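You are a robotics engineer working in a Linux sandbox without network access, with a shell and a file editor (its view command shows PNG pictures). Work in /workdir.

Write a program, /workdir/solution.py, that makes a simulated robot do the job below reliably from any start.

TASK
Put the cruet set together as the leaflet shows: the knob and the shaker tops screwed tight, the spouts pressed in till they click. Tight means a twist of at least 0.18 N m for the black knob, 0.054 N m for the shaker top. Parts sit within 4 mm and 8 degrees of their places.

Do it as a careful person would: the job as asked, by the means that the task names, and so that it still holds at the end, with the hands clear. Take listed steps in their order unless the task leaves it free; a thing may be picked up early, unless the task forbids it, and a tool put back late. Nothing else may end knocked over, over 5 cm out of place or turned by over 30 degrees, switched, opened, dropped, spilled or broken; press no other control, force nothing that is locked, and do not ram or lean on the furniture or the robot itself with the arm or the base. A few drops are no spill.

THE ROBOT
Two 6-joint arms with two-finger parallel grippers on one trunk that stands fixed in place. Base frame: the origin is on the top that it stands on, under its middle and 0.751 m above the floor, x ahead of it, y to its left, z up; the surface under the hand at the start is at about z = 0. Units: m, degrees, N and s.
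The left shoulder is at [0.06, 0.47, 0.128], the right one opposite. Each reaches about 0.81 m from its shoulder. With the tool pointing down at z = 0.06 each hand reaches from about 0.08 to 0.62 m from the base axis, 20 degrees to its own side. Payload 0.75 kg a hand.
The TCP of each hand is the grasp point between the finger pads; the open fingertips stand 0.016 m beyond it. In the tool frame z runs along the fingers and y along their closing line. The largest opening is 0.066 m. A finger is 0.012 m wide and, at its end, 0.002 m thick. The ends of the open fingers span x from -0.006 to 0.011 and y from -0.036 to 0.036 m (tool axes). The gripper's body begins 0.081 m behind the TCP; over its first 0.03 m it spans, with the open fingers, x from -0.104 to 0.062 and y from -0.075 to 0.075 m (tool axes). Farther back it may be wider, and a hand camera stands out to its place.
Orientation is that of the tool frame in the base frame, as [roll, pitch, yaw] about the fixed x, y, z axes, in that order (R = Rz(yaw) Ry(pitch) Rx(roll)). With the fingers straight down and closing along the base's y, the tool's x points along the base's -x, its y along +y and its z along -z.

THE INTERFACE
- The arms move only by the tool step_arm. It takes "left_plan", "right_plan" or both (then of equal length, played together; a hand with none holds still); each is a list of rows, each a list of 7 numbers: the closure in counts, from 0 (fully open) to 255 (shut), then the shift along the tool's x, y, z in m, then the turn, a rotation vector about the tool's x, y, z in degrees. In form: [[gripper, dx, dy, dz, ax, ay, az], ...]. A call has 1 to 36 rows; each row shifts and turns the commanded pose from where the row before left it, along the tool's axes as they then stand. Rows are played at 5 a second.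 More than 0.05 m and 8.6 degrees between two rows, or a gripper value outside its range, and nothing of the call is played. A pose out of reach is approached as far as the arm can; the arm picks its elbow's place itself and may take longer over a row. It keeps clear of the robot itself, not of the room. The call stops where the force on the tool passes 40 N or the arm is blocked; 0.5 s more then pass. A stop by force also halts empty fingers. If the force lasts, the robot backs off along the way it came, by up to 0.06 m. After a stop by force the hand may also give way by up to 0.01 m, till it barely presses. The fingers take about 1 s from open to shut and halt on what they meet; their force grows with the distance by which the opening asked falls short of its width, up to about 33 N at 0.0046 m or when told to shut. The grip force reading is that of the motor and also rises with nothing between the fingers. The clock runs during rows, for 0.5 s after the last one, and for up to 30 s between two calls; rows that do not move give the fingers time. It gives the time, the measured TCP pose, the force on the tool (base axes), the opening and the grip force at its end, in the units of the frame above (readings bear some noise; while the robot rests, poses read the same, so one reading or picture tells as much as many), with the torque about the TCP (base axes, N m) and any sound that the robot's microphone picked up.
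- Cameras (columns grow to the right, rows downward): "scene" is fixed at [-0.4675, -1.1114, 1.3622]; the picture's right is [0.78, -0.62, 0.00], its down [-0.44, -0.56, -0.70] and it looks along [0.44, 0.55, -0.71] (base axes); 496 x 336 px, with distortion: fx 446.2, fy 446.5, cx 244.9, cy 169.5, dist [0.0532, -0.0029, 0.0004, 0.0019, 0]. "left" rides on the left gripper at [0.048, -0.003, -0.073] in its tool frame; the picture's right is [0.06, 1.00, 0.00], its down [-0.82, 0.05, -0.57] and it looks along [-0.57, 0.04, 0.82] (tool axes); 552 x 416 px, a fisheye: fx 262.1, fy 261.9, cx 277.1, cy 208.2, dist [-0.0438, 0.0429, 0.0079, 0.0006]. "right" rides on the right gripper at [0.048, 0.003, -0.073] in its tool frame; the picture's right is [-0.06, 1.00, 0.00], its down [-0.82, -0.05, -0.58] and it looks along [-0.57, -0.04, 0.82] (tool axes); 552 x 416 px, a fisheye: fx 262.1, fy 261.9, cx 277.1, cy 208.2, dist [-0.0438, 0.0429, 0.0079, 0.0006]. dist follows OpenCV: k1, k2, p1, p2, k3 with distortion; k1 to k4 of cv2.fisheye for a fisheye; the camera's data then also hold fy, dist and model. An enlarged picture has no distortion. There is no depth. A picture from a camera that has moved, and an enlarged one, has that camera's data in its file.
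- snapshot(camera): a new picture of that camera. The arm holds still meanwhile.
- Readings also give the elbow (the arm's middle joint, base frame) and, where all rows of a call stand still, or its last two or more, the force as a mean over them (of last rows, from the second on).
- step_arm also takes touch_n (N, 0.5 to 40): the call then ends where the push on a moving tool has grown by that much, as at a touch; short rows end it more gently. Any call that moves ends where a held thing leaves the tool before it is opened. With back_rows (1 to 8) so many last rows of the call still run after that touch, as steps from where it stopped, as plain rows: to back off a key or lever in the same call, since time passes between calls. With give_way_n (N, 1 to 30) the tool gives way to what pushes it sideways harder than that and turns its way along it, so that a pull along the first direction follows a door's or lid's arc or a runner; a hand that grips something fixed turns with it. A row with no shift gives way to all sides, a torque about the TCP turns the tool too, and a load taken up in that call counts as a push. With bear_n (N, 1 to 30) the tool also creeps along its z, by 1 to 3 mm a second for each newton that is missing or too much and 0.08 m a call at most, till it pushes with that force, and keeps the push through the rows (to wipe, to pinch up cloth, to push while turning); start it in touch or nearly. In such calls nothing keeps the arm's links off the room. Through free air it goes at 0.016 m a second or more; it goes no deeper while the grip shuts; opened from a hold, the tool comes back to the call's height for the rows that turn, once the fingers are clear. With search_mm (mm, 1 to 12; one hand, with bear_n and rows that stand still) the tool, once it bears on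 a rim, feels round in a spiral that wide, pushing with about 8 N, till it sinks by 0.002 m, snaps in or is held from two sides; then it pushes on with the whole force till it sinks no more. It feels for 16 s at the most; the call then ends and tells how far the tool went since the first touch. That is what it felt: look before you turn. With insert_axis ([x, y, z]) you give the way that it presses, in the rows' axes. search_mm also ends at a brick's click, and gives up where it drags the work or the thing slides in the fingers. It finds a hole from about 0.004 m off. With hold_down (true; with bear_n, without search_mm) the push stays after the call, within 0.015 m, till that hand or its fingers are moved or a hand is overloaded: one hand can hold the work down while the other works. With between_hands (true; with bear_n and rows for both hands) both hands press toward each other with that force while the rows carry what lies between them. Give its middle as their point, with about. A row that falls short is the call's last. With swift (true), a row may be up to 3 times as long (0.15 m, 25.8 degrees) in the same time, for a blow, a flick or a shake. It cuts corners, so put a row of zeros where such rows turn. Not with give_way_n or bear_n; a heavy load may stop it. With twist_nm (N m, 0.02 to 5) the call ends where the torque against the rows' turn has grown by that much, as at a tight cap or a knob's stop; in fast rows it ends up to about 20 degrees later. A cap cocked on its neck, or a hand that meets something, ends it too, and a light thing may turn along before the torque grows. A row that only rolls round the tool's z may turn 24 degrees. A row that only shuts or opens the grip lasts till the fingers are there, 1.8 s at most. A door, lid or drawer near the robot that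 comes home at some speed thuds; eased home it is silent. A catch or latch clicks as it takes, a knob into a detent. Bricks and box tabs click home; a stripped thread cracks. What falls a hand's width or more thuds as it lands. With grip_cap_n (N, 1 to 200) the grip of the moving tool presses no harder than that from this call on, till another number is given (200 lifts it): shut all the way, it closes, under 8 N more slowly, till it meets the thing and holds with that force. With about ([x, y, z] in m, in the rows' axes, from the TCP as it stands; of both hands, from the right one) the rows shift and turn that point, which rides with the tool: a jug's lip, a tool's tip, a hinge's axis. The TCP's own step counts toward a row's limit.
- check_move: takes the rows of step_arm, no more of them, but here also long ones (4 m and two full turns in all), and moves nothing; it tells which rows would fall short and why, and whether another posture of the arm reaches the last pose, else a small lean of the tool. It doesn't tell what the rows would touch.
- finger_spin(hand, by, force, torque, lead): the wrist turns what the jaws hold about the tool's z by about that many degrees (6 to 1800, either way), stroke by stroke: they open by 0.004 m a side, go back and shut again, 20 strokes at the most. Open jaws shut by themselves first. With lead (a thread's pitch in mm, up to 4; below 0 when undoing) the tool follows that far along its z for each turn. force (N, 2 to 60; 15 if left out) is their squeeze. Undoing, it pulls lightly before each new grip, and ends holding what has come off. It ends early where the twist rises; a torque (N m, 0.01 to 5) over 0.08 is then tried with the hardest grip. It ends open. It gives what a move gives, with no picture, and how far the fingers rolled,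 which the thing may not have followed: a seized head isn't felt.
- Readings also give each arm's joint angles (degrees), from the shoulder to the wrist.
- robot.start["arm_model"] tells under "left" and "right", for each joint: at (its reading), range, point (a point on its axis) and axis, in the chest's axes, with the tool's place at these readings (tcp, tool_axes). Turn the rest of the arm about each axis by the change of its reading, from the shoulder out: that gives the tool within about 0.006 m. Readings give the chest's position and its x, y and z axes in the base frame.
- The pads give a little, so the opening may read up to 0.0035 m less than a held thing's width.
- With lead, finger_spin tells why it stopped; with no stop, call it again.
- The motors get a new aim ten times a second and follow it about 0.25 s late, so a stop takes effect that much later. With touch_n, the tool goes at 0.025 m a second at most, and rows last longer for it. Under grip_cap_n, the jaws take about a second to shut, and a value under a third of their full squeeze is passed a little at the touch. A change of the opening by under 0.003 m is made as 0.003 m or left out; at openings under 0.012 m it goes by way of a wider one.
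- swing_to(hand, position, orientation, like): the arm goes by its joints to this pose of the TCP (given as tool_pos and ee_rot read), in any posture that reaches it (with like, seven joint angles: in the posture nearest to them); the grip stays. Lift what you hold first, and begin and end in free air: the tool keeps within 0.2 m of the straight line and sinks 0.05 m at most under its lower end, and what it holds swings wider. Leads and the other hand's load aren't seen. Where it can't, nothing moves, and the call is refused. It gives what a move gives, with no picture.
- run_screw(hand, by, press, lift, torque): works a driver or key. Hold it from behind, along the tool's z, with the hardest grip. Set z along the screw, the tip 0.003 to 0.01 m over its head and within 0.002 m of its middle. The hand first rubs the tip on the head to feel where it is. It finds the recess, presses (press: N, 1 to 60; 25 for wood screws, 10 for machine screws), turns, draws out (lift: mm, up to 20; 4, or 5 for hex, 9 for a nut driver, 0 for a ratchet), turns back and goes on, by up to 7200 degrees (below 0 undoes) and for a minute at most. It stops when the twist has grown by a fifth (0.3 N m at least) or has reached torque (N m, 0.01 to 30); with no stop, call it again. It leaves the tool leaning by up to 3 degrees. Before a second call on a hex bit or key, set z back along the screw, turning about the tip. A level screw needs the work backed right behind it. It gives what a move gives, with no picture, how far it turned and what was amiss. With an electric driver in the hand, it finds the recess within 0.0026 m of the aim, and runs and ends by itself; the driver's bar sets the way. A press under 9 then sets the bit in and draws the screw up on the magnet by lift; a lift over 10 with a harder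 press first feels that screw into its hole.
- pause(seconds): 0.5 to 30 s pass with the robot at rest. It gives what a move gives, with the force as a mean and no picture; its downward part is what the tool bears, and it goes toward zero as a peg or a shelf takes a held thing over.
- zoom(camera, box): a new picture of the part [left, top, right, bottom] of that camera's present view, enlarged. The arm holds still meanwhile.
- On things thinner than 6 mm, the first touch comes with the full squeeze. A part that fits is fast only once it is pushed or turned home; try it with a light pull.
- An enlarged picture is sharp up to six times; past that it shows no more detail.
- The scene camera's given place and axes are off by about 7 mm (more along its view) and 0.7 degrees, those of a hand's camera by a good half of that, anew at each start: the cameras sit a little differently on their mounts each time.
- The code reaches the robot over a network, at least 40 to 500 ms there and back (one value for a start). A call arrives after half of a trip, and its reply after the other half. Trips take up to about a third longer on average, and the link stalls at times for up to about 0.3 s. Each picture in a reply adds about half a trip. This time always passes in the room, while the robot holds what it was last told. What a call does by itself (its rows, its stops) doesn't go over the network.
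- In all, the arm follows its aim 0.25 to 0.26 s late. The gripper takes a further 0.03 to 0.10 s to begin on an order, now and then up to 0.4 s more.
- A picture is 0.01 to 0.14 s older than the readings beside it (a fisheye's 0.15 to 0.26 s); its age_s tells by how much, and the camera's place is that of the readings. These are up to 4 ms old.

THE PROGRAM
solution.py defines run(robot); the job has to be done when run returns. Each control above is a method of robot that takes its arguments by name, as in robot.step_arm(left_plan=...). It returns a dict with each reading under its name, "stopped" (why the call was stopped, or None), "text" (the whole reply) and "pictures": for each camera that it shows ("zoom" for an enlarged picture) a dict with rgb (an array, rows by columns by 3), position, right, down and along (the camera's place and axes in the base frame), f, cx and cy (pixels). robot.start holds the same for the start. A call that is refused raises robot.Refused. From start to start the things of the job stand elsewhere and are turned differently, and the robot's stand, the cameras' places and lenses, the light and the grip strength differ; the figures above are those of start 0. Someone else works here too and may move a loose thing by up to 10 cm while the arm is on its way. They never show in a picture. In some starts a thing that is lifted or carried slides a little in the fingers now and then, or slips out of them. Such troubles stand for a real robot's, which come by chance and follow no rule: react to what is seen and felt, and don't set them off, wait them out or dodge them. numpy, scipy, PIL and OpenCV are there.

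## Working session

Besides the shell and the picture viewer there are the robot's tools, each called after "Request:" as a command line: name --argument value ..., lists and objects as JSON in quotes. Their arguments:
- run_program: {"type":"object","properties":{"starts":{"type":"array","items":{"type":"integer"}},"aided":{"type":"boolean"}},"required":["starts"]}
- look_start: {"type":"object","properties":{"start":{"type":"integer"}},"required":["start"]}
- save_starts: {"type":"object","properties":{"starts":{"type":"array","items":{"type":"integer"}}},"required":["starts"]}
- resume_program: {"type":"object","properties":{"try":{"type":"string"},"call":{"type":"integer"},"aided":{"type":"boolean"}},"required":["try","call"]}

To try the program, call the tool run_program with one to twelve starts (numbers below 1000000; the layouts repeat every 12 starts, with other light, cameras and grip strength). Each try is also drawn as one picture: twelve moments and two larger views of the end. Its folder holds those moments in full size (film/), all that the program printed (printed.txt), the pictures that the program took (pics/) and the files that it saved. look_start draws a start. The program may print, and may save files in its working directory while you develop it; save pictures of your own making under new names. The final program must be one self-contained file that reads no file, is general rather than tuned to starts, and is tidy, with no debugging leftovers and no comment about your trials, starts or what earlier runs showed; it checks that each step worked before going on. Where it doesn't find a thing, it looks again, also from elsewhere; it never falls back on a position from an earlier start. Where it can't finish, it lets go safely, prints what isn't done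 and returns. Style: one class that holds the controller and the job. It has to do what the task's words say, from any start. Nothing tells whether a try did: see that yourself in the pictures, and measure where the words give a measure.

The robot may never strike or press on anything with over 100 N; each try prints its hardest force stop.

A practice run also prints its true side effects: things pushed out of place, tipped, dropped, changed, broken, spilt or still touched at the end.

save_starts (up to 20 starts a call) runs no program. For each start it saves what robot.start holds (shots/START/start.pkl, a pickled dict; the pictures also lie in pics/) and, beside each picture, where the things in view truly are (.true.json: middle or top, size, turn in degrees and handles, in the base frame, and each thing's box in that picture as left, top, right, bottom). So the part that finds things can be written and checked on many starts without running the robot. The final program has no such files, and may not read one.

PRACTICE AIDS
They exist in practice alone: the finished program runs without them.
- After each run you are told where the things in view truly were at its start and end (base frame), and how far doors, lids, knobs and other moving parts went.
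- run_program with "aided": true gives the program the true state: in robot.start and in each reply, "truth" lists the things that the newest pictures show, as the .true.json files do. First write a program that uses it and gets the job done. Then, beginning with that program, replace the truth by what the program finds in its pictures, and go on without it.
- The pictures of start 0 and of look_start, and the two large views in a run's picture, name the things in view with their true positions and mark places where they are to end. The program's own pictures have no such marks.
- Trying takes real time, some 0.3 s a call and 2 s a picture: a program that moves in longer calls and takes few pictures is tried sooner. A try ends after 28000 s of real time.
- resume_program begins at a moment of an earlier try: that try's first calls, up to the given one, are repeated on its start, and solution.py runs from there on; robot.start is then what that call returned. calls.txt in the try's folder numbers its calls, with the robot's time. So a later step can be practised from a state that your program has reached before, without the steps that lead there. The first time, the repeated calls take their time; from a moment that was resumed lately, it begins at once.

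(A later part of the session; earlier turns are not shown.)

```bash
cd /workdir && cat src/a_world.py && sed -n 230,347p src/a_x_shapes.py
```

```text
# A solid is one row: centre (3), frame (9), half sizes (3), radius at the bottom and the top.
def box(low, high):
    low, high = np.array(low) * MM, np.array(high) * MM
    return np.r_[(low + high) / 2, np.eye(3).ravel(), (high - low) / 2, 0, 0]


def cone(bottom, top, radius, top_radius=None, at=(0, 0)):
    radii = [radius, radius if top_radius is None else top_radius]
    return np.r_[np.r_[at, (bottom + top) / 2] * MM, np.eye(3).ravel(),
                 np.r_[0, 0, (top - bottom) / 2, radii] * MM]


def rod_between(start, end, radius):
    return np.r_[(start + end) / 2, frame_along(end - start).ravel(),
                 0, 0, norm(end - start) / 2, radius, radius]


def placed_solids(solids, position, frame):
    moved = np.array(solids, float)
    moved[:, :3] = position + moved[:, :3] @ frame.T
    moved[:, 3:12] = (frame @ moved[:, 3:12].reshape(-1, 3, 3)).reshape(-1, 9)
    return moved


def solid_distance(solid, points):
    local = (points - solid[:3]) @ solid[3:12].reshape(3, 3)
    half, (bottom, top) = solid[12:15], solid[15:]
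    along = abs(local[..., 2]) - half[2]
    if bottom or top:
        slope = (top - bottom) / (2 * half[2])
        radius = (top + bottom) / 2 + slope * np.clip(local[..., 2], -half[2], half[2])
        across = (norm(local[..., :2]) - radius) / np.hypot(1, slope)
    else:
        x, y = abs(local[..., 0]) - half[0], abs(local[..., 1]) - half[1]
        across = np.where((x > 0) & (y > 0), np.hypot(x, y), np.maximum(x, y))
    return np.where((across > 0) & (along > 0), np.hypot(across, along), np.maximum(across, along))


def distance_to(solids, points, limit):
    """Signed distance from each point to the nearest solid, exact up to the limit."""
    flat = points.reshape(-1, 3)
    nearest = np.full(len(flat), float(limit))
    if len(solids) and len(flat):
        extent = solids[:, 12:15] + solids[:, 15:].max(1)[:, None] * [1, 1, 0]
        extent = apply(abs(solids[:, 3:12]).reshape(-1, 3, 3), extent) + limit
        low, high = solids[:, :3] - extent, solids[:, :3] + extent
        x, y, z = np.ascontiguousarray(flat.T)
        for k in np.flatnonzero(((low < flat.max(0)) & (high > flat.min(0))).all(1)):
            near = np.flatnonzero((z < high[k, 2]) & (y > low[k, 1]) & (y < high[k, 1])
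                                  & (x > low[k, 0]) & (x < high[k, 0]))
            if len(near):
                nearest[near] = np.minimum(nearest[near], solid_distance(solids[k], flat[near]))
    return nearest.reshape(points.shape[:-1])


def hidden_by(solids, eyes, points):
    """Which lines of sight from points to eyes pass through a solid, a little under its skin."""
    skin, hidden = 0.7 * MM, np.zeros(len(points), bool)
    sights = eyes - points
    halves = solids[:, 12:15] + solids[:, 15:].max(1)[:, None] * [1, 1, 0] - skin
    offsets = solids[:, None, :3] - points
    share = np.clip(dot(offsets, sights) / dot(sights, sights), 0, 1)
    near = norm(offsets - share[..., None] * sights) < norm(halves)[:, None]
    for k in np.flatnonzero(near.any(1)):
        tried, frame = np.flatnonzero(near[k] & ~hidden), solids[k, 3:12].reshape(3, 3)
        start, way = -offsets[k, tried] @ frame, sights[tried] @ frame + 1e-12
        bounds = np.sort([(-halves[k] - start) / way, (halves[k] - start) / way], 0)
        enter, leave = np.maximum(bounds[0].max(1), 0), np.minimum(bounds[1].min(1), 1)
        hit = enter < leave
        if solids[k, 15:].any():
            closest = np.clip(-dot(start[:, :2], way[:, :2]) / dot(way[:, :2], way[:, :2]), enter, leave)
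            probes = start + np.array([enter, closest, leave])[..., None] * way
            radius = np.interp(probes[..., 2], solids[k, 14] * np.array([-1, 1]), solids[k, 15:])
            hit &= (norm(probes[..., :2]) < radius - skin).any(0)
        hidden[tried] = hit
    return hidden


def finger_balls():
    """Balls (x, y, z, radius) that fill one finger, y counted from its tip's inner face."""
    balls = []
    for z in (14.5, 11, 7, 2, -4, -11, -20, -31, -44, -58):
        inner = 0.095 * (16 - z)
        radius = (np.interp(z, [-45, -33, 6, 16], [27, 24, 5.5, 2.5]) - inner) / 2
        low = np.interp(z, [-45, -35, 0, 16], [-23, -19, -6, -1.5]) + radius
        high = np.interp(z, [-45, -35, 0, 16], [31, 23, 12, 8.5]) - radius
        balls += [(x, inner + radius, z, radius) for x in np.linspace(low, high, 3)]
    return np.array(balls) * MM


FINGER_BALLS = finger_balls()
BODY_BALLS = np.array(
    [(x, y, -85, 15) for x in (-7, 7) for y in range(-62, 63, 31)]
    + [(x, y, z, 8) for x in (-14, 14) for y in (-69, 69) for z in (-78, -92)]
    + [(32, 0, -82, 10), (52, 0, -80, 12), (-26, 0, -102, 14), (-45, 0, -114, 15), (-8, 0, -114, 28),
       (0, 0, -150, 34), (0, 0, -198, 40)]
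    + [(x, y, z, 18) for x, z in ((-72, -118), (-92, -108)) for y in (-9, 9)]) * MM
HAND_SOLIDS = np.array([box((-23, -60, -72), (31, 60, 16)), box((-22, -76, -100), (64, 76, -70)),
                        box((-106, -24, -136), (22, 24, -92)), cone(-235, -130, 36)])
ROBOT_SOLIDS = np.array(
    [box((-2000, -2000, -200), (2000, 2000, 0)), cone(0, 95, 52),
     rod_between(np.array([0, 0, 0.07]), np.array([-0.17, 0, 0.64]), 0.025)]
    + [solid for y in (-470, 470) for solid in (cone(0, 12, 108, at=(60, y)), cone(0, 160, 68, at=(60, y)))])
# The robot refuses to bring a hand, as its motors read it, this near to the arm's own base.
BASE_GUARD = {hand: cone(0, 60, 63, 78, at=(68, 470 * SIDE[hand])) for hand in HANDS}
GUARD_MARGIN = 0.031
# What the arms keep out of until the table has been looked at.
UNSEEN = np.array([box((60, -560, 0), (560, 560, 125)), box((170, -80, 0), (400, 80, 185)),
                   box((520, -300, 0), (800, 140, 130)), box((590, -300, 0), (800, 140, 275))])
# What lies round the work area, and the housings behind the arms' bases, are never looked at.
SURROUNDS = np.array([box((-300, -1200, 0), (500, -630, 300)), box((-300, 630, 0), (1200, 1200, 300)),
                      box((900, -1200, 0), (1200, 700, 300)),
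                      box((-170, -630, 0), (-10, -400, 95)), box((-170, 400, 0), (-10, 630, 95))])


def hand_balls(opening):
    finger = FINGER_BALLS + [0, opening / 2, 0, 0]
    return np.vstack([finger, finger * [1, -1, 1, 1], BODY_BALLS])
LEAFLET_LEAN, LEAFLET_WIDTH = 30 * DEG, 420


def shape_of(name):
    return SHAPES[name.rstrip(" 123")]


LOOSE_ATTITUDES = attitudes((0, 20, 68, 90, 112, 160, 180), 16)
GRID_STEP = 0.005
FOOTPRINT = np.stack(np.meshgrid(range(-16, 17), range(-16, 17), [0], indexing="ij"), -1)[:, :, 0] * GRID_STEP
GRID_LEVELS = np.array([0.012, 0.021, 0.032, 0.042, 0.056])
SURE, DOUBTFUL = 0.45, 0.12
TOLD_BY_OUTLINE = {"stand": 0.58, "rack": 0.62, "set": 0.58, "stem": 0.72}
SOCKET_FLOOR = 0.028


def middle_of(thing):
    return thing.position + thing.frame @ thing.shape.middle


def belief(shifts, turns, axes=np.eye(3)):
    """Information matrix of a pose that is known to so many mm and degrees along the given axes."""
    both = np.kron(np.eye(2), axes)
    return both @ np.diag(np.r_[np.ones(3) * shifts * MM, np.ones(3) * turns * DEG] ** -2) @ both.T


def scatter(size):
    """Covariance of a place that is known to so many mm."""
    return np.eye(3) * (size * MM) ** 2


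def slack_of(view):
    """How far a picture's camera may be from where it is believed to be."""
    return np.sqrt(np.linalg.eigvalsh(view.slack)[-1])


LOOSE = belief(15, 25)
LEVEL = belief((30, 30, 2), (0.12, 0.12, 17))

# Where the pads may take each shape: from height, to height, radius (mm). A spout can be pressed in only by its nozzle.
NOZZLE_FOOT = 0.024
BOTTLE_BANDS, CASTER_BANDS = [(35, 73, 22), (94, 107, 12.2)], [(25, 56, 18)]
GRIP_BANDS = {"stand": [(150, 180, 4)], "rack": [(33, 52, 12)], "stem": [(35, 95, 11)], "collar": [(0, 10, 16)],
              "knob": [(14, 29, 17)], "oil": BOTTLE_BANDS, "vinegar": BOTTLE_BANDS,
              "spout": [(25, 44, 3.9), (12, 23, 12.5), (2, 12, 8.1)],
              "salt": CASTER_BANDS, "pepper": CASTER_BANDS, "sugar": CASTER_BANDS, "top": [(0, 13, 17)],
              "pot": [(15, 46, 18)], "liner": [(20, 54, 14)], "lid": [(7, 15, 16)], "dipper": [(26, 42, 7.5)]}

# The leaflet's steps: the part, what carries it, its place on that and how deep it goes in (mm).
STEPS = {name: Record(name=name, carrier=carrier, place=np.array(place) * MM, depth=depth * MM)
         for name, carrier, place, depth in (
    ("rack", "stand", (0, 0, 14), 140), ("stem", "stand", (0, 0, 66), 116), ("collar", "stand", (0, 0, 161), 21),
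    ("knob", "stand", (0, 0, 171), 11), ("oil", "rack", (22, 70, 0), 32), ("vinegar", "rack", (22, -70, 0), 32),
    ("spout 1", "oil", (0, 0, 96), 12), ("spout 2", "vinegar", (0, 0, 96), 12), ("salt", "rack", (-50, 78, 0), 32),
    ("pepper", "rack", (-50, 26, 0), 32), ("sugar", "rack", (-50, -26, 0), 32), ("top 1", "salt", (0, 0, 58), 10),
    ("top 2", "pepper", (0, 0, 58), 10), ("top 3", "sugar", (0, 0, 58), 10), ("pot", "rack", (-50, -78, 0), 32),
    ("liner", "pot", (0, 0, 5), 41), ("lid", "liner", (0, 0, 47), 7), ("dipper", "lid", (0, 0, -10), 26))}
HOVER = 0.007
PICK_PLAY, RELEASE_PLAY = 0.006, 0.004
# Room for taking a thing, from ample to tight: the fingers' play round it, and what they keep from other things.
AMPLE, NARROW, TIGHT = (PICK_PLAY, 1.5 * MM), (0.004, 0.3 * MM), (0.0025, -MM)


def grasp_options(shape):
    """Ways to hold a shape across its axis: the tool's lean, its pose for yaw 0, the width, and the length of pad in touch."""
    options = []
    for low, high, radius in GRIP_BANDS[shape.name]:
        line = np.arange(low + 0.5, high)
        heights = np.arange(high + 2, low, -max(2.5, (high - low) / 5))
        for lean, height, depth in itertools.product(range(-165, 181, 15), heights, (11, 5)):
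            frame = tool_frame(0.0, lean * DEG)
            position = (height * UP - frame @ [PAD_CENTRE / MM * (lean % 180 != 0), 0, depth]) * MM
            x, _, z = ((line[:, None] * UP - position / MM) @ frame).T
            touch = ((z < 16) & (z > -4) & (abs(x - 3.5) < 5 + 0.25 * (16 - z))).sum()
            balls = hand_balls((2 * radius + 2) * MM)
            gap = distance_to(shape.solids, position + balls[:, :3] @ frame.T, 0.05) - balls[:, 3]
            inside = (shape.hull - position) @ frame
            if touch >= 6 and gap.min() > -0.5 * MM and gap[2 * len(FINGER_BALLS):].min() > 0.006:
                options.append(Record(lean=lean, position=position, frame=frame, width=2 * radius * MM, touch=touch * MM,
                                      play=PICK_PLAY, height=height * MM, retreat=min(FINGERTIP - inside[:, 2].min(), 0.045) + 0.008))
    return options


def spun(grasp, yaw):
    """A grasp turned round the thing's axis."""
    spin = turn_about(2, yaw)
    return Record(**{**vars(grasp), "position": spin @ grasp.position, "frame": spin @ grasp.frame})


def swept_balls(grasp, play):
    """Balls, in the thing's frame, of a hand that shuts on it or opens and backs away."""
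    balls = np.vstack([hand_balls(grasp.width)] + [hand_balls(grasp.width + 2 * play) - [0, 0, back, 0] for back in (0, 0.015, 0.04)])
    balls[:, :3] = grasp.position + balls[:, :3] @ grasp.frame.T
    return balls


# A thread: how high the part sits before it takes, its turn from there to the seat, how much further it is turned because
# its carrier turns along, the push and the twist (with a margin for the wrist's friction) for tightening, the turn between
# readings of the twist, over how many of them it is averaged, the tool's leans, and the length of pad that may touch.
THREADS = {"knob": Record(start=0.007, full_turn=2160 * DEG, extra_turn=-np.inf, push=12, twist=0.32, step=16 * DEG, readings=1,
                          leans=(-30, -15, 0, 15, 30), touch=(8.5 * MM, 16 * MM)),
           "top": Record(start=0.0065, full_turn=720 * DEG, extra_turn=290 * DEG, push=19, twist=0.08, step=30 * DEG, readings=3,
                         leans=(-30, -15, 15, 30), touch=(7.5 * MM, 9.5 * MM))}
CLOCKWISE = -np.arange(72) * 5 * DEG
# Radius of each circle with which a caught part is rubbed in, and how much deeper the hand aims meanwhile.
RUBS = np.array([(1.0, 4.5), (1.6, 4.5), (2.2, 4.5), (2.8, 4.5), (3.4, 5.5), (1.8, 8), (4.0, 5.5), (2.6, 8)]) * MM
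# Radii of the circles with which a part is settled on its thread.
SETTLING = np.array([1.0, 1.8, 2.6, 3.4, 1.0]) * MM
LIGHT_PUSH = 3
STANDOFF = 0.03
GRIP_FORCE, HARD_GRIP = 22, 200
# Where the stand is put for the work: both hands reach all of it there.
WORK_PLACE = np.array([0.265, 0.005, 0.0])
ATTEMPTS = 8
# Heights over its seat up to which a part counts as home, a spout as snapped in though no click was heard,
# and a part that has to be screwed or pressed home as started.
SEATED, SNAPPED = 0.003, 0.0013
STARTED = {"knob": 0.0095, "top": 0.0095, "spout": 0.0095, "liner": 0.039, "lid": 0.0045, "dipper": 0.02}
```

```bash
cd /workdir && cat src/b_motion.py
```

```text
class Setback(Exception):
    """A step went wrong in a way that calls for another look and another try."""


class CruetAssembler:
    """Controller for both arms, and the assembly job."""

    def __init__(self, robot):
        self.robot = robot
        self.reply = robot.start
        self.random = np.random.default_rng(0)
        self.things = {}
        self.fitted = []
        self.fixtures = SURROUNDS
        self.unseen = UNSEEN
        self.setbacks = 0
        self.arms = [Record(name=hand, nominal=NOMINAL[hand], mount=(CAMERA_PLACE[hand], turn(CAMERA_TURN[hand])),
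                            drift=np.zeros((6, 2)), doubt=np.tile(np.diag([(0.3 * DEG) ** 2, 0.1]), (6, 1, 1)),
                            closure=0, held=None, push=0.0, guard=GUARD_MARGIN) for hand in HANDS]
        for arm, other in zip(self.arms, self.arms[::-1]):
            arm.other = other
            self.set_errors(arm, np.zeros(len(ERROR_SIZES)))
            self.take_readings(arm)
            self.lose_anchor(arm)
        for arm in self.arms:
            arm.lens = self.make_view(arm, robot.start["pictures"][arm.name])

    # ------------------------------------------------------------------ readings

    def call(self, name, **arguments):
        try:
            reply = getattr(self.robot, name)(**arguments)
        except self.robot.Refused as refusal:
            raise Setback("%s was refused: %s" % (name, refusal)) from None
        if "left_tool_pos" in reply:
            self.reply = reply
            for arm in self.arms:
                self.take_readings(arm)
        return reply

    @staticmethod
    def reconcile(arm, angles, position, frame, weights):
        """Joint angles that agree best with rounded angles and a rounded TCP pose."""
        origin, attitude = forward(arm.nominal, angles)
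        weights = np.repeat(weights, 3)
        gap = np.r_[position - origin, turn_vector(frame @ attitude.T)]
        rows = np.vstack([jacobian(arm.nominal, angles, origin) * weights[:, None], np.eye(6)])
        return angles + np.linalg.lstsq(rows, np.r_[gap * weights, np.zeros(6)], rcond=None)[0]

    def take_readings(self, arm):
        hand, reply = arm.name, self.reply
        angles = np.delete(reply[hand + "_joint angles"], 2) * DEG * JOINT_SIGNS[hand]
        frame = Rotation.from_euler("xyz", reply[hand + "_ee_rot"], degrees=True).as_matrix()
        arm.reading = self.reconcile(arm, angles, reply[hand + "_tool_pos"], frame, [6.0, 0.6])
        arm.opening = reply[hand + "_gripper_width"]
        if arm.held:
            position, frame = self.pose(arm)
            arm.held.thing.position, arm.held.thing.frame = position + frame @ arm.held.position, frame @ arm.held.frame

    def hold(self, arm, thing):
        """Note that a hand has a thing, and how that sits in it now."""
        position, frame = self.pose(arm)
        arm.held = Record(thing=thing, position=(thing.position - position) @ frame, frame=frame.T @ thing.frame, engaged=False)

    @staticmethod
    def joints(arm):
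        return arm.reading + arm.errors[:6]

    def pose(self, arm):
        return forward(arm, self.joints(arm))

    def holder_of(self, thing):
        return next((arm for arm in self.arms if arm.held and arm.held.thing is thing), None)

    def whim(self):
        """A random bonus that makes a plan come out differently after a setback."""
        return self.random.normal(0, 0.15 * min(self.setbacks, 3))

    # ------------------------------------------------------------------ servoing

    @staticmethod
    def servo_lag(arm, q):
        """Sag of each joint under gravity and the tool's downward push, and half its friction band."""
        position, frame, axes, points = arm_frames(arm, q)
        masses = LINK_MASSES + ((arm.held.thing.shape.mass if arm.held else 0) - arm.push / 9.81,)
        centres = (points[2], points[3], points[3] + 0.1 * frame[:, 2], position)
        torque = sum(-9.81 * mass * np.cross(axes, centre - points)[:, 2] * (np.arange(6) < carriers)
                     for mass, centre, carriers in zip(masses, centres, (2, 3, 6, 6)))
        sag = torque / STIFFNESS
        return sag, FRICTION + LOAD_FRICTION * abs(sag)

    def command_for(self, arm, reading):
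        sag, band = self.servo_lag(arm, reading)
        return reading - sag - arm.drift[:, 0] + arm.direction * band * (1 + arm.drift[:, 1])

    def learn_lag(self, arm, travelled):
        """Kalman update of each joint's offset and friction from where it came to rest."""
        surprise = self.command_for(arm, arm.reading) - arm.command
        row = np.stack([np.ones(6), -arm.direction * self.servo_lag(arm, arm.reading)[1]], 1)
        arm.doubt[:, 0, 0] += (0.25 * DEG) ** 2 * min(1.0, 0.08 + travelled / (15 * DEG))
        spread = apply(arm.doubt, row)
        gain = spread / (dot(row, spread) + (0.13 * DEG) ** 2)[:, None]
        arm.drift += gain * np.clip(surprise, -DEG, DEG)[:, None]
        arm.drift[:, 1] = np.clip(arm.drift[:, 1], -0.7, 1.0)
        arm.doubt -= gain[:, :, None] * spread[:, None, :]

    def lose_anchor(self, arm):
        """The robot has changed the commanded pose by itself: estimate it."""
        arm.direction, arm.push = np.zeros(6), 0.0
        arm.command = self.command_for(arm, arm.reading)
        arm.anchored = False

    def anchor(self, arm):
        """Make the commanded pose known again; only in free air."""
        if arm.anchored:
            return
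        position, frame = forward(arm.nominal, arm.command)
        angles = Rotation.from_matrix(frame).as_euler("xyz", degrees=True)
        try:
            self.call("swing_to", hand=arm.name, position=position.tolist(), orientation=angles.tolist(),
                      like=list(self.reply[arm.name + "_joint angles"]))
        except Setback:
            return
        arm.anchored = True
        arm.drift[:, 0] = 0
        arm.doubt[:, 0, 0] = (0.3 * DEG) ** 2

    def rows_for(self, arm, path, push):
        """step_arm rows that take the true joints along a path, allowing for sag and friction."""
        rows, expected = [], arm.reading
        for q in [path[0]] * int(max(push - arm.push, (arm.push - push) / 2) / PUSH_RATE) + list(path):
            arm.push += np.clip(push - arm.push, -2 * PUSH_RATE, PUSH_RATE)
            move = q - arm.errors[:6] - expected
            moving = abs(move) > 0.05 * DEG
            arm.direction = np.where(moving, np.sign(move), arm.direction)
            expected = expected + move * moving
            command = self.command_for(arm, expected)
            for pieces in itertools.count(1):
                positions, frames = forward(arm.nominal, np.linspace(arm.command, command, pieces + 1))
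                back = np.swapaxes(frames[:-1], 1, 2)
                shifts, turns = apply(back, np.diff(positions, axis=0)), turn_vector(back @ frames[1:]) / DEG
                if norm(shifts).max() < 0.049 and norm(turns).max() < 8.5:
                    break
            rows += [[arm.closure] + row for row in np.hstack([shifts, turns]).tolist()]
            arm.command = command
        return rows

    def send(self, arm, rows, **options):
        """Play rows; tells whether all of them ran."""
        for first in range(0, len(rows), 36):
            reply = self.call("step_arm", **{arm.name + "_plan": rows[first:first + 36]}, **options)
            if reply["stopped"] or "out of reach" in reply["text"]:
                self.lose_anchor(arm)
                arm.other.anchored = False
                arm.guard += 3 * MM * ("robot's body" in reply["text"])
                return False
        return True

    @staticmethod
    def still_rows(arm, count):
        return [[arm.closure] + [0.0] * 6] * count

    def follow(self, arm, path, free=True, push=0.0):
        """Move along true joint angles, pushing down with so many newtons; in free air the servo model learns."""
        start = arm.reading
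        if not self.send(arm, self.rows_for(arm, path, push) + self.still_rows(arm, 1)):
            raise Setback("the %s arm was stopped: %s" % (arm.name, self.reply["stopped"]))
        if free:
            self.learn_lag(arm, abs(arm.reading - start)[:5].max())

    def straight_path(self, arm, position, frame, step, start=None):
        """Joint path along a straight line of the TCP."""
        origin, attitude = start or self.pose(arm)
        twist = turn_vector(frame @ attitude.T)
        count = int(max(norm(position - origin) / step, norm(twist) / (5 * DEG))) + 1
        share = np.arange(1, count + 1)[:, None] / count
        path, slack = inverse(arm, origin + share * (position - origin), turn(share * twist) @ attitude)
        if slack.min() < -6 * DEG or path[:, 2].min() < 14 * DEG:
            raise Setback("the %s arm cannot move straight there" % arm.name)
        return path

    def move_straight(self, arm, position, frame=None, step=0.012, free=True):
        path = self.straight_path(arm, position, self.pose(arm)[1] if frame is None else frame, step)
        if self.gap_to_other(arm, path) < 0.01:
            self.make_way(arm.other)
        self.follow(arm, path, free)

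    def set_opening(self, arm, width, **options):
        arm.closure = int(round(255 * np.clip(1 - width / FULL_OPENING, 0, 1)))
        return self.send(arm, self.still_rows(arm, 2), **options)

    # ------------------------------------------------------------------ obstacles and paths

    @staticmethod
    def solids_of(thing):
        return placed_solids(thing.shape.solids, thing.position, thing.frame)

    def scenery(self, without=()):
        """Solids of everything that stands in the room."""
        things = [self.solids_of(thing) for name, thing in self.things.items() if name not in without]
        return np.vstack([ROBOT_SOLIDS, self.fixtures] + things)

    def arm_solids(self, arm, q=None):
        position, frame, _, points = arm_frames(arm, self.joints(arm) if q is None else q)
        return np.vstack([placed_solids(HAND_SOLIDS, position, frame),
                          rod_between(points[1], points[2], 0.05), rod_between(points[2], points[3], 0.04)])

    def obstacles(self, arm):
        return np.vstack([self.scenery([arm.held.thing.name] if arm.held else ()), self.unseen, self.arm_solids(arm.other)])

    @staticmethod
    def load_balls(held):
        balls = held.thing.shape.balls.copy()
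        balls[:, :3] = held.position + balls[:, :3] @ held.frame.T
        return balls

    def moving_balls(self, arm):
        balls = hand_balls(arm.opening)
        return np.vstack([balls, self.load_balls(arm.held)]) if arm.held else balls

    @staticmethod
    def clearance(arm, q, balls, solids, limit=0.03):
        """Least distance from the hand's balls and the forearm to the solids, and from the arm to itself."""
        position, frame, _, points = arm_frames(arm, q)
        centres = position[..., None, :] + balls[:, :3] @ np.swapaxes(frame, -1, -2)
        gaps = np.full(centres.shape[:-1], float(limit))
        for group in (balls[:, 3] <= 0.016, balls[:, 3] > 0.016):
            if group.any():
                radii = balls[group, 3]
                gaps[..., group] = distance_to(solids, centres[..., group, :], limit + radii.max()) - radii
        elbow, wrist = points[..., 2:3, :], points[..., 3:4, :]
        forearm = wrist + np.linspace(0.15, 1, 6)[:, None] * (elbow - wrist)
        forearm_gap = distance_to(solids, forearm, limit + 0.035) - 0.035
        bulky = (balls[:, 2] > -0.13) & (balls[:, 3] > 0.012)
        offset, back = centres[..., bulky, :] - wrist, unit(elbow - wrist)
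        own_gap = norm(offset - np.maximum(dot(offset, back), 0)[..., None] * back) - balls[bulky, 3] - 0.02
        gaps = [gaps, forearm_gap, 3 * own_gap, dot(wrist - arm.shoulder, heading(q[..., :1])) - 0.05]
        if norm(position - arm.shoulder).min() < 0.33:
            position, frame = forward(arm.nominal, q - arm.errors[:6])
            own = balls[:len(BODY_BALLS) + 2 * len(FINGER_BALLS)]
            centres = position[..., None, :] + own[:, :3] @ np.swapaxes(frame, -1, -2)
            gaps.append(solid_distance(BASE_GUARD[arm.name], centres) - own[:, 3] - arm.guard)
        return np.minimum(np.concatenate(gaps, -1).min(-1), limit)

    @staticmethod
    def paced(arm, postures, steps):
        """Postures for rows along a dense path: no longer than the steps there, and easing in and out."""
        positions, frames = forward(arm, postures)
        turned = norm(turn_vector(np.swapaxes(frames[:-1], 1, 2) @ frames[1:]))
        effort = np.maximum.reduce([norm(np.diff(positions, axis=0)), turned * 0.25,
                                    abs(np.diff(postures, axis=0)).max(1) * 0.2])
        way = np.r_[0, np.cumsum(effort / steps + 1e-9)]
        speeds = np.r_[0.5, np.ones(int(way[-1])), 0.6, 0.25]
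        marks = np.cumsum(speeds) / speeds.sum() * way[-1]
        return np.stack([np.interp(marks, way, column) for column in postures.T], 1)

    def joint_path(self, arm, corners, step):
        """Evenly spaced postures along straight joint moves."""
        legs = [np.linspace(a, b, 30, endpoint=False) for a, b in zip(corners, corners[1:])]
        return self.paced(arm, np.vstack(legs + [corners[-1]]), step)

    @staticmethod
    def shifted(arm, q, shift):
        """A posture with the hand shifted: straight if the arm can, else raised by the shoulder."""
        position, frame = forward(arm, q)
        moved, slack = inverse(arm, position + shift, frame)
        if slack > 0 and abs(moved - q).max() < 70 * DEG:
            return moved
        reach = max(norm((position - arm.shoulder)[:2]), 0.25)
        return np.maximum(q - np.eye(6)[1] * norm(shift) / reach, JOINT_LOW)

    def level_routes(self, arm, start, goal, plain):
        """Corners of ways between two postures on which the hand only turns about the vertical: plain ones, or random detours."""
        (origin, attitude), (position, frame) = forward(arm, start), forward(arm, goal)
        change = frame @ attitude.T
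        yaw, share = np.arctan2(change[1, 0] - change[0, 1], change[0, 0] + change[1, 1]), np.linspace(0, 1, 16)
        tilts = turn(share[:, None] * turn_vector(turn_about(2, -yaw) @ change))
        detours = np.zeros((1, 3)) if plain else self.random.normal(0, (0.04, 0.04, 0.6), (10, 3))
        ways_round = (yaw, yaw - np.sign(yaw) * 2 * np.pi)
        for up, way, (x, y, delay) in itertools.product((0, 0.02, 0.04, 0.07, 0.11), ways_round, detours):
            points = origin + share[:, None] * (position - origin) + np.sin(np.pi * share)[:, None] * [x, y, 0]
            points[:, 2] = points[:, 2].max() + up
            corners, slack = inverse(arm, points, turn_about(2, share ** np.exp(delay) * way) @ tilts @ attitude)
            corners = [start, *corners, goal]
            if slack.min() > -3 * DEG and abs(np.diff(corners, axis=0)).max() < 70 * DEG:
                yield corners

    def route_choices(self, arm, start, goal, manner):
        """Corners of ways between two postures: plain ones over the top, random ones, or ones that creep out and in.

        A wide load is kept level.
        """
        if arm.held and not arm.held.thing.shape.turned:
            yield from self.level_routes(arm, start, goal, manner == "plain")
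            return
        if manner == "creeping":
            first, last = self.way_out(arm, start), self.way_out(arm, goal)[::-1]
            yield from (first[:-1] + corners + last[1:] for corners in self.route_choices(arm, first[-1], last[0], "plain"))
            return
        if manner == "plain":
            for up, down in sorted(itertools.product((0, 0.05, 0.11, 0.19), repeat=2), key=sum):
                yield [start, self.shifted(arm, start, up * UP), self.shifted(arm, goal, down * UP), goal]
        backs = -forward(arm, np.array([start, goal]))[1][:, :, 2]
        for _ in range(100):
            ways = unit(UP + backs * self.random.uniform(0, 1.5, (2, 1)) + self.random.normal(0, 0.35, (2, 3)))
            out, down = ways * self.random.uniform(0.02, 0.15, (2, 1))
            middle = start + self.random.uniform(0.2, 0.8, 6) * (goal - start) + self.random.normal(0, 12 * DEG, 6)
            middle = np.clip(self.shifted(arm, middle, self.random.uniform(0.05, 0.25) * UP), JOINT_LOW, JOINT_HIGH)
            yield [start, self.shifted(arm, start, out), middle, self.shifted(arm, goal, down), goal]

    def way_out(self, arm, q):
        """Postures that lead from a narrow place into the open, each by the short step that gains the most room."""
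        way, balls, solids = [q], self.moving_balls(arm), self.obstacles(arm)
        while len(way) < 16 and self.clearance(arm, way[-1], balls, solids) < 0.027:
            position, frame = forward(arm, way[-1])
            steps, turns = 0.012 * unit(self.random.normal(UP / 2, 1, (150, 3))), self.random.normal(0, DEG, (150, 3))
            options = np.clip(inverse(arm, position + steps, turn(turns) @ frame)[0], JOINT_LOW, JOINT_HIGH)
            gaps = self.clearance(arm, np.array([(way[-1] + options) / 2, options]), balls, solids)
            gain = gaps.sum(0) + 0.6 * forward(arm, options)[0][:, 2] - (abs(options - way[-1]).max(1) > 15 * DEG)
            way.append(options[gain.argmax()])
        return way

    def find_route(self, arm, goal, margin, manner="plain"):
        """The first way to a posture that keeps the margin, else the roomiest; its room is 1 at the margin and 0 at the least."""
        start, balls, solids = self.joints(arm), self.moving_balls(arm), self.obstacles(arm)
        ends = self.clearance(arm, np.array([start, goal]), balls, solids, margin) - 1.5 * MM
        tips, best = forward(arm, np.array([start, goal]))[0], Record(room=-np.inf, corners=[start, goal])
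        for corners in self.route_choices(arm, start, goal, manner):
            path = self.joint_path(arm, corners, 0.01)
            away = np.maximum(norm(forward(arm, path)[0][:, None] - tips), 0.1 * norm(path[:, None] - [start, goal]))
            least = np.minimum((ends + 0.04 * away).min(1), 0.006)
            wanted = np.minimum((ends + 0.15 * away).min(1), margin - 1e-6)
            room = ((self.clearance(arm, path, balls, solids, margin) - least) / (wanted - least + 1e-5)).min()
            if room > best.room:
                best = Record(room=room, corners=corners)
            if room >= 1:
                break
        return best

    def drive(self, arm, corners, step):
        """Follow a way through free air, more slowly where it is narrow."""
        path = np.vstack([corners[0], self.joint_path(arm, corners, 0.005)])
        gaps = self.clearance(arm, path, self.moving_balls(arm), self.obstacles(arm))
        steps = np.clip(1.3 * ndimage.minimum_filter1d(gaps, 7), 0.007, step)
        self.anchor(arm)
        self.follow(arm, self.paced(arm, path, ndimage.uniform_filter1d(steps, 5)[1:]))

    @staticmethod
    def rest_posture(arm):
        side = SIDE[arm.name]
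        return inverse(arm, np.array([0.3, 0.42 * side, 0.3]), tool_frame(-0.7 * side, 0.15))[0]

    def gap_to_other(self, arm, path):
        return self.clearance(arm, path, self.moving_balls(arm), self.arm_solids(arm.other)).min()

    def make_way(self, arm):
        """Send an idle arm to its rest if it has a free way there; tells whether it went."""
        if arm.held or self.at_rest(arm):
            return False
        route = self.find_route(arm, self.rest_posture(arm), 0.025)
        if route.room > 0:
            self.drive(arm, route.corners, 0.033)
        return route.room > 0

    def try_travel(self, arm, goal, margin=0.025, step=0.033):
        """Go to a posture round all that is known, moving the other arm away if need be; tells whether there was a way."""
        for manner in ("plain", "random", "random", "creeping", "creeping"):
            try:
                route = self.find_route(arm, goal, margin, manner)
                gap = self.gap_to_other(arm, self.joint_path(arm, route.corners, 0.02))
                if (gap < 0.025 or route.room < 0.7) and self.make_way(arm.other):
                    route, gap = self.find_route(arm, goal, margin, manner), 0
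                if route.room > 0 and (gap > -0.01 or arm.other.held):
                    self.drive(arm, route.corners, step)
                    return True
            except Setback:
                if self.reply["stopped"]:
                    raise
        return False

    def travel(self, arm, goal, margin=0.025, step=0.033):
        if not self.try_travel(arm, goal, margin, step):
            raise Setback("no free way for the %s arm" % arm.name)

    def at_rest(self, arm):
        return norm(self.joints(arm) - self.rest_posture(arm)) < 5 * DEG

    def rest(self, arm, margin=0.025):
        if not self.at_rest(arm):
            self.travel(arm, self.rest_posture(arm), margin)

    def withdraw(self, arm):
        """Lift a hand out of the things on the table."""
        lift = 0.19 - self.pose(arm)[0][2]
        if lift > 0.02:
            self.travel(arm, self.shifted(arm, self.joints(arm), lift * UP), step=0.02)

    # ------------------------------------------------------------------ pictures

    @staticmethod
    def picture_frame(picture):
        left, _, right = np.linalg.svd(np.array([picture["right"], picture["down"], picture["along"]]).T)
        return left @ right

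    def make_view(self, arm, picture):
        place, attitude = arm.mount
        frame = self.picture_frame(picture) @ attitude.T
        reading = self.reconcile(arm, arm.reading, picture["position"] - frame @ place, frame, [8.0, 3.0])
        view = Record(arm=arm, rgb=picture["rgb"], size=picture["rgb"].shape[1::-1], reading=reading, slack=scatter(1.5),
                      focal=np.array([picture["f"], picture.get("fy", picture["f"])]),
                      middle=np.array([picture["cx"], picture["cy"]]),
                      dist=np.r_[picture["dist"][::-1], 1] if picture.get("model") == "fisheye" else None,
                      postures=[(each, each.reading, each.opening) for each in self.arms])
        view.centre, view.frame = self.camera_pose(arm, view.reading)
        return view

    def snapshot(self, arm):
        return self.make_view(arm, self.call("snapshot", camera=arm.name)["pictures"][arm.name])

    def preview(self, arm, q):
        """The camera's view from a posture, without a picture."""
        view = Record(**vars(arm.lens))
        view.postures = [(arm, q - arm.errors[:6], arm.opening), (arm.other, arm.other.reading, arm.other.opening)]
        view.centre, view.frame = self.camera_pose(arm, q - arm.errors[:6])
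        return view

    def zoom(self, arm, centre, radius):
        """An enlarged picture of a ball in the room, or the whole picture if that does not fit."""
        lens = self.preview(arm, self.joints(arm))
        rim = project(lens, centre + radius * heading(np.arange(8) * np.pi / 4) @ frame_along(centre - lens.centre).T)
        half = max(np.ptp(rim, axis=0).max() / 2, 46)
        if half > 150:
            return self.snapshot(arm)
        middle = np.clip((rim.min(0) + rim.max(0)) / 2, half, np.array(lens.size) - half)
        reply = self.call("zoom", camera=arm.name, box=np.r_[middle - half, middle + half].tolist())
        return self.make_view(arm, reply["pictures"]["zoom"])

    def go_and_see(self, arm, points, worth, solids, nearest=0.13):
        """Bring a camera to where it shows the points, from the direction of most worth."""
        count, target = 2500, points.mean(0)
        rise = np.arcsin(self.random.uniform(0.1, 1, (count, 1)))
        sights = heading(self.random.uniform(0, 2 * np.pi, count)) * np.cos(rise) + UP * np.sin(rise)
        distances = nearest + self.random.exponential(0.05, count)
        aims = frame_along(np.array([-0.25, 0, 1]) + self.random.normal(0, 0.14, (count, 3)))
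        frames = frame_along(-sights) @ turn_about(2, self.random.uniform(0, 2 * np.pi, count)) @ np.swapaxes(aims, 1, 2)
        q, slack = inverse(arm, target + sights * distances[:, None] - frames @ (arm.mount[0] + arm.errors[6:9]), frames)
        merit = worth(sights) - 5 * distances - 0.12 * norm(q - self.joints(arm))
        order = [k for k in np.argsort(-merit) if slack[k] > 2 * DEG]
        balls, obstacles = self.moving_balls(arm), self.obstacles(arm)
        batches = (q[order[first:first + 60]] for first in range(0, len(order), 60))
        goals = (goal for batch in batches for goal in batch[self.clearance(arm, batch, balls, obstacles) > 0.02]
                 if self.unblocked(self.preview(arm, goal), points, solids).mean() > 0.8)
        for manner, goal in zip(["plain"] * 12 + ["random", "random", "creeping"] + ["plain"] * 12, goals):
            if self.find_route(arm, goal, 0.02, manner).room > 0.5 * (manner == "plain") and self.try_travel(arm, goal, 0.02):
                return True
        return False
```

```bash
cd /workdir && cat t_122.py t_sight2.py xq.py; grep -n "def seat_of" -A14 src/*.py; cat sm.sh f.sh mt.py
```

```text
from lib import *
d='061_start122'; j=replayed(d); j.fixtures=SURROUNDS; L,R=j.arms
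fr=turn_about(2,-9*DEG); j.things={'stand':Record(name='stand',shape=SHAPES['stand'],position=np.array([.269,.0155,0]),frame=fr)}
for n in list(STEPS)[:13]:
    s=j.seat_of(n); j.things[n]=Record(name=n,shape=shape_of(n),position=s.position,frame=s.frame); j.fitted.append(n)
own=one_view(j,d,940,'left',.033); side=one_view(j,d,942,'right')
seat=j.seat_of('top 3'); print('caster',seat.carrier.position/MM)
p,F=j.pose(L); print(p/MM,F)
part=Record(name='top 3',shape=SHAPES['top'],position=p+F@[0.003,0,.011]-0.009*UP,frame=np.eye(3)); j.things['top 3']=part
own.slack=scatter(.35); f=j.refine(part,[own],j.scenery(['top 3']),1.5*MM,belief(3,.3),.006); part.position=f.position; print('part',part.position/MM,f.support)
ims=[]; views=[]
for v in (own,side):
    v.slack=scatter(2.2); c=seat.carrier
    fit=j.refine(c,[v],j.scenery([c.name]),1.2*MM,belief(.01,.01)); print('reg',fit.support,fit.tally,fit.shifts[0][0]/MM,np.sqrt(np.linalg.eigvalsh(fit.shifts[0][1]))/MM)
    views+=j.register([v],c); ims.append(draw(j,v,c,400,j.scenery([c.name]),1.7))
fit=j.refine(part,views,j.scenery([part.name]),1.2*MM,belief(3,1.2),.006); print(fit.support,fit.tally,(fit.position-seat.position)/MM,fit.frame[:,2],[s[0]/MM for s in fit.shifts],np.sqrt(np.diag(fit.spread))/MM)
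ims+=[draw(j,v,Record(shape=fit.shape,frame=fit.frame,position=fit.position+s[0]),400,j.scenery([part.name]),1.7) for v,s in zip(views,fit.shifts)]
cv2.imwrite('v/t.jpg',hcat(ims))
from lib import *
import re
def cases(kind,runs):
  for d in sorted(sum((glob.glob('runs/%s_start*'%r) for r in runs),[])):
    try: L=open(d+'/out.txt').read().split('\n')
    except: continue
    name=None
    for i,l in enumerate(L):
        if '=====' in l: name=l.split('===== ')[1][:-2]
        m=re.search(r'sight_in (\w+) sup (\S+) n (\d+) d \[(.*?)\]',l)
        if m and 'steer' in L[i+1] and m.group(1)==kind:
            k=i
            while 'sight_in' in L[k] or 'register' in L[k]: k-=1
            lo,hi=int(L[k+1].split()[0][1:]),int(l.split()[0][1:])
            c=[p for p in sorted(glob.glob(d+'/ck_*')) if int(os.path.basename(p)[3:7])<lo and 'creep' not in p][-1]
            j=ck(c); V=load_views(j,d,lo,hi)
            for a in j.arms: a.held=None
            seat=j.seat_of(name); part=j.things[name]=Record(name=name,shape=shape_of(name),position=seat.position+(seat.depth+HOVER)*UP,frame=seat.frame)
            yield d[5:]+':%d'%hi,j,V,seat,part,m.group(4)
def old(j,part,views):
    fit = j.refine(part, views, j.scenery([part.name]), 1.2 * MM, belief(3, 1.2), 0.006)
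    if fit.support < 0.64:
        wide = j.refine(part, views, j.scenery([part.name]), 2 * MM, belief(9, 3), 0.016)
        fit = wide if wide.support > fit.support + 0.04 else fit
    return fit
def new(j,part,views):
    fits=[j.refine(Record(shape=part.shape,position=part.position+r*UP,frame=part.frame), views, j.scenery([part.name]), 1.2 * MM, belief(3, 1.2), span) for r,span in ((0,.006),(.003,.003),(.007,.003))]
    return max(fits,key=lambda f:f.tally.sum(0)@[1,-.55,0])
if __name__=='__main__':
  for tag,j,V,seat,part,d in cases(sys.argv[1],sys.argv[2:]):
    views=sum((j.register([v],seat.carrier) for v in V),[])
    if not views: continue
    p0=part.position.copy(); out=[[],[]]
    for dz in (2,0,-2,-4):
        part.position=p0+dz*MM*UP
        for o,f in zip(out,(old,new)): fit=f(j,part,views); o.append('%4.1f/%2.0f'%((fit.position-p0)[2]/MM,100*fit.support))
    print('%-18s'%tag,len(V),len(views),*out[0],'|',*out[1],'| logged',d,(fit.position-p0)[:2]/MM,fit.tally[:,0]/(fit.tally[:,1]+1e-9),flush=True)


def run(robot):
    robot.start["pictures"] = {h: robot.snapshot(camera=h)["pictures"][h] for h in HANDS}
    j = CruetAssembler(robot); L, R = j.arms
    def truth(r, tag):
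        print(tag, 'opening', L.opening, 'tcp', r.get('left_tool_pos'), r.get('left_ee_rot'))
        for t in r.get('truth', []):
            if 'top' in str(t.get('name')) or 'sugar' in str(t.get('name')): print('   ', t)
    print(robot.start['text'])
    L.closure = 255; R.closure = int(round(255 * (1 - R.opening / 0.066)))
    tip = j.pose(L)[0] + 0.01 * j.pose(L)[1][:, 2]
    def look(tag, both=True):
        for arm in j.arms[:1 + both]:
            lens = j.preview(arm, j.joints(arm)); c = np.clip(project(lens, tip), 60, np.array(lens.size) - 60)
            truth(j.call('zoom', camera=arm.name, box=np.r_[c - 60, c + 60].tolist()), tag + ' ' + arm.name)
    look('before', False)
    pic = PIC
    fr = j.picture_frame(pic) @ R.mount[1].T; pos = pic['position'] - fr @ R.mount[0]
    for up in (0.1, 0.03):
        j.call('swing_to', hand='right', position=(pos + [-0.05, 0, up]).tolist(), orientation=Rotation.from_matrix(fr).as_euler('xyz', degrees=True).tolist(), like=list(j.reply['right_joint angles']))
    look('held')
    j.set_opening(L, 0.042)
    look('opened')
    for k in range(3):
        j.call('step_arm', left_plan=[[L.closure, 0, 0, -0.008, 0, 0, 0]])
        look('back %d' % k)
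    j.call('pause', seconds=10)
    look('later')
src/e_grasp.py:4:    def seat_of(self, name):
src/e_grasp.py-5-        """Where a part belongs, by what is known of its carrier now."""
src/e_grasp.py-6-        step = STEPS[name]
src/e_grasp.py-7-        carrier, frame = self.things[step.carrier], self.things["stand"].frame
src/e_grasp.py-8-        mouth = carrier.position + carrier.frame @ (step.place + step.depth * UP)
src/e_grasp.py-9-        return Record(position=mouth - step.depth * frame[:, 2], frame=frame, depth=step.depth, carrier=carrier)
src/e_grasp.py-10-
src/e_grasp.py-11-    def ease(self, arm, positions, frames, openings, shifts, solids, spare):
src/e_grasp.py-12-        """How well a hand can take poses and make the shifts from them: 1 at best, -inf without so much room to spare."""
src/e_grasp.py-13-        poses = positions + shifts
src/e_grasp.py-14-        q, slack = inverse(arm, poses, np.broadcast_to(frames, poses.shape + (3,)))
src/e_grasp.py-15-        slack = np.where((np.ptp(q, axis=0).max(-1) < 80 * DEG) & (frames[..., 2, 2] < 0.05), slack.min(0), -1)
src/e_grasp.py-16-        gap, openings = np.full(slack.shape, -1.0), np.broadcast_to(openings, slack.shape)
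src/e_grasp.py-17-        for opening in np.unique(openings):
src/e_grasp.py-18-            tried = (slack > max(spare, 0) / MM * DEG) & (openings == opening)
#!/bin/bash
# sm.sh RUN : the notable lines of all starts of a run
for r in $(ls -d runs/$1_* | sort -V); do echo "## $r"; grep -hE "${2:-SETBACK|STOP|SEARCH|WRONG|PARK|CRASH|Error|END|TIME CAP|SOUND.*(thud|crack)}" $r/out.txt | sed "s/\(right\|left\) joints allow a turn about the tool's z of: \[[^]]*\]//g" | cut -c1-${3:-170} | head -${4:-14}; done
#!/bin/bash
# f.sh RUNDIR first last [hide] [width]
./lo.sh runs/$1 "${4:-register|steer}" | awk -v a=$2 -v b=$3 '/^\[/{n=substr($1,2)+0; if(n>=a && n<=b) print}' | sed 's/the commanded pose is now the measured one//g; s/stopped in row/row/g; s/ [0-9]*s c[0-9]*\]/]/; s/ sh \[.*//' | cut -c1-${5:-160}
# mt.py 'start:first-last[:tagregex]' ... -> v/t.jpg   (run number in env R, default last)
import sys,glob,cv2,numpy as np,os,re
R=os.environ.get('R') or sorted(glob.glob('/workdir/runs/*'))[-1].split('/')[-1][:3]; ims=[]
for a in sys.argv[1:]:
    s,r,*t=a.split(':'); lo,hi=(list(map(int,r.split('-')))*2)[:2]
    ims+=[cv2.imread(f) for f in sorted(glob.glob(f'/workdir/runs/{R}_start{s}/tr/*.jpg')) if lo<=int(f.split('/')[-1][:4])<=hi and re.search((t or [''])[0],f.split('/')[-1])]
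ims=ims[:24]; n=min(6,len(ims)); ims+=[0*ims[0]]*(-len(ims)%n)
cv2.imwrite('/workdir/v/t.jpg',np.vstack([np.hstack(ims[i:i+n]) for i in range(0,len(ims),n)]))
```

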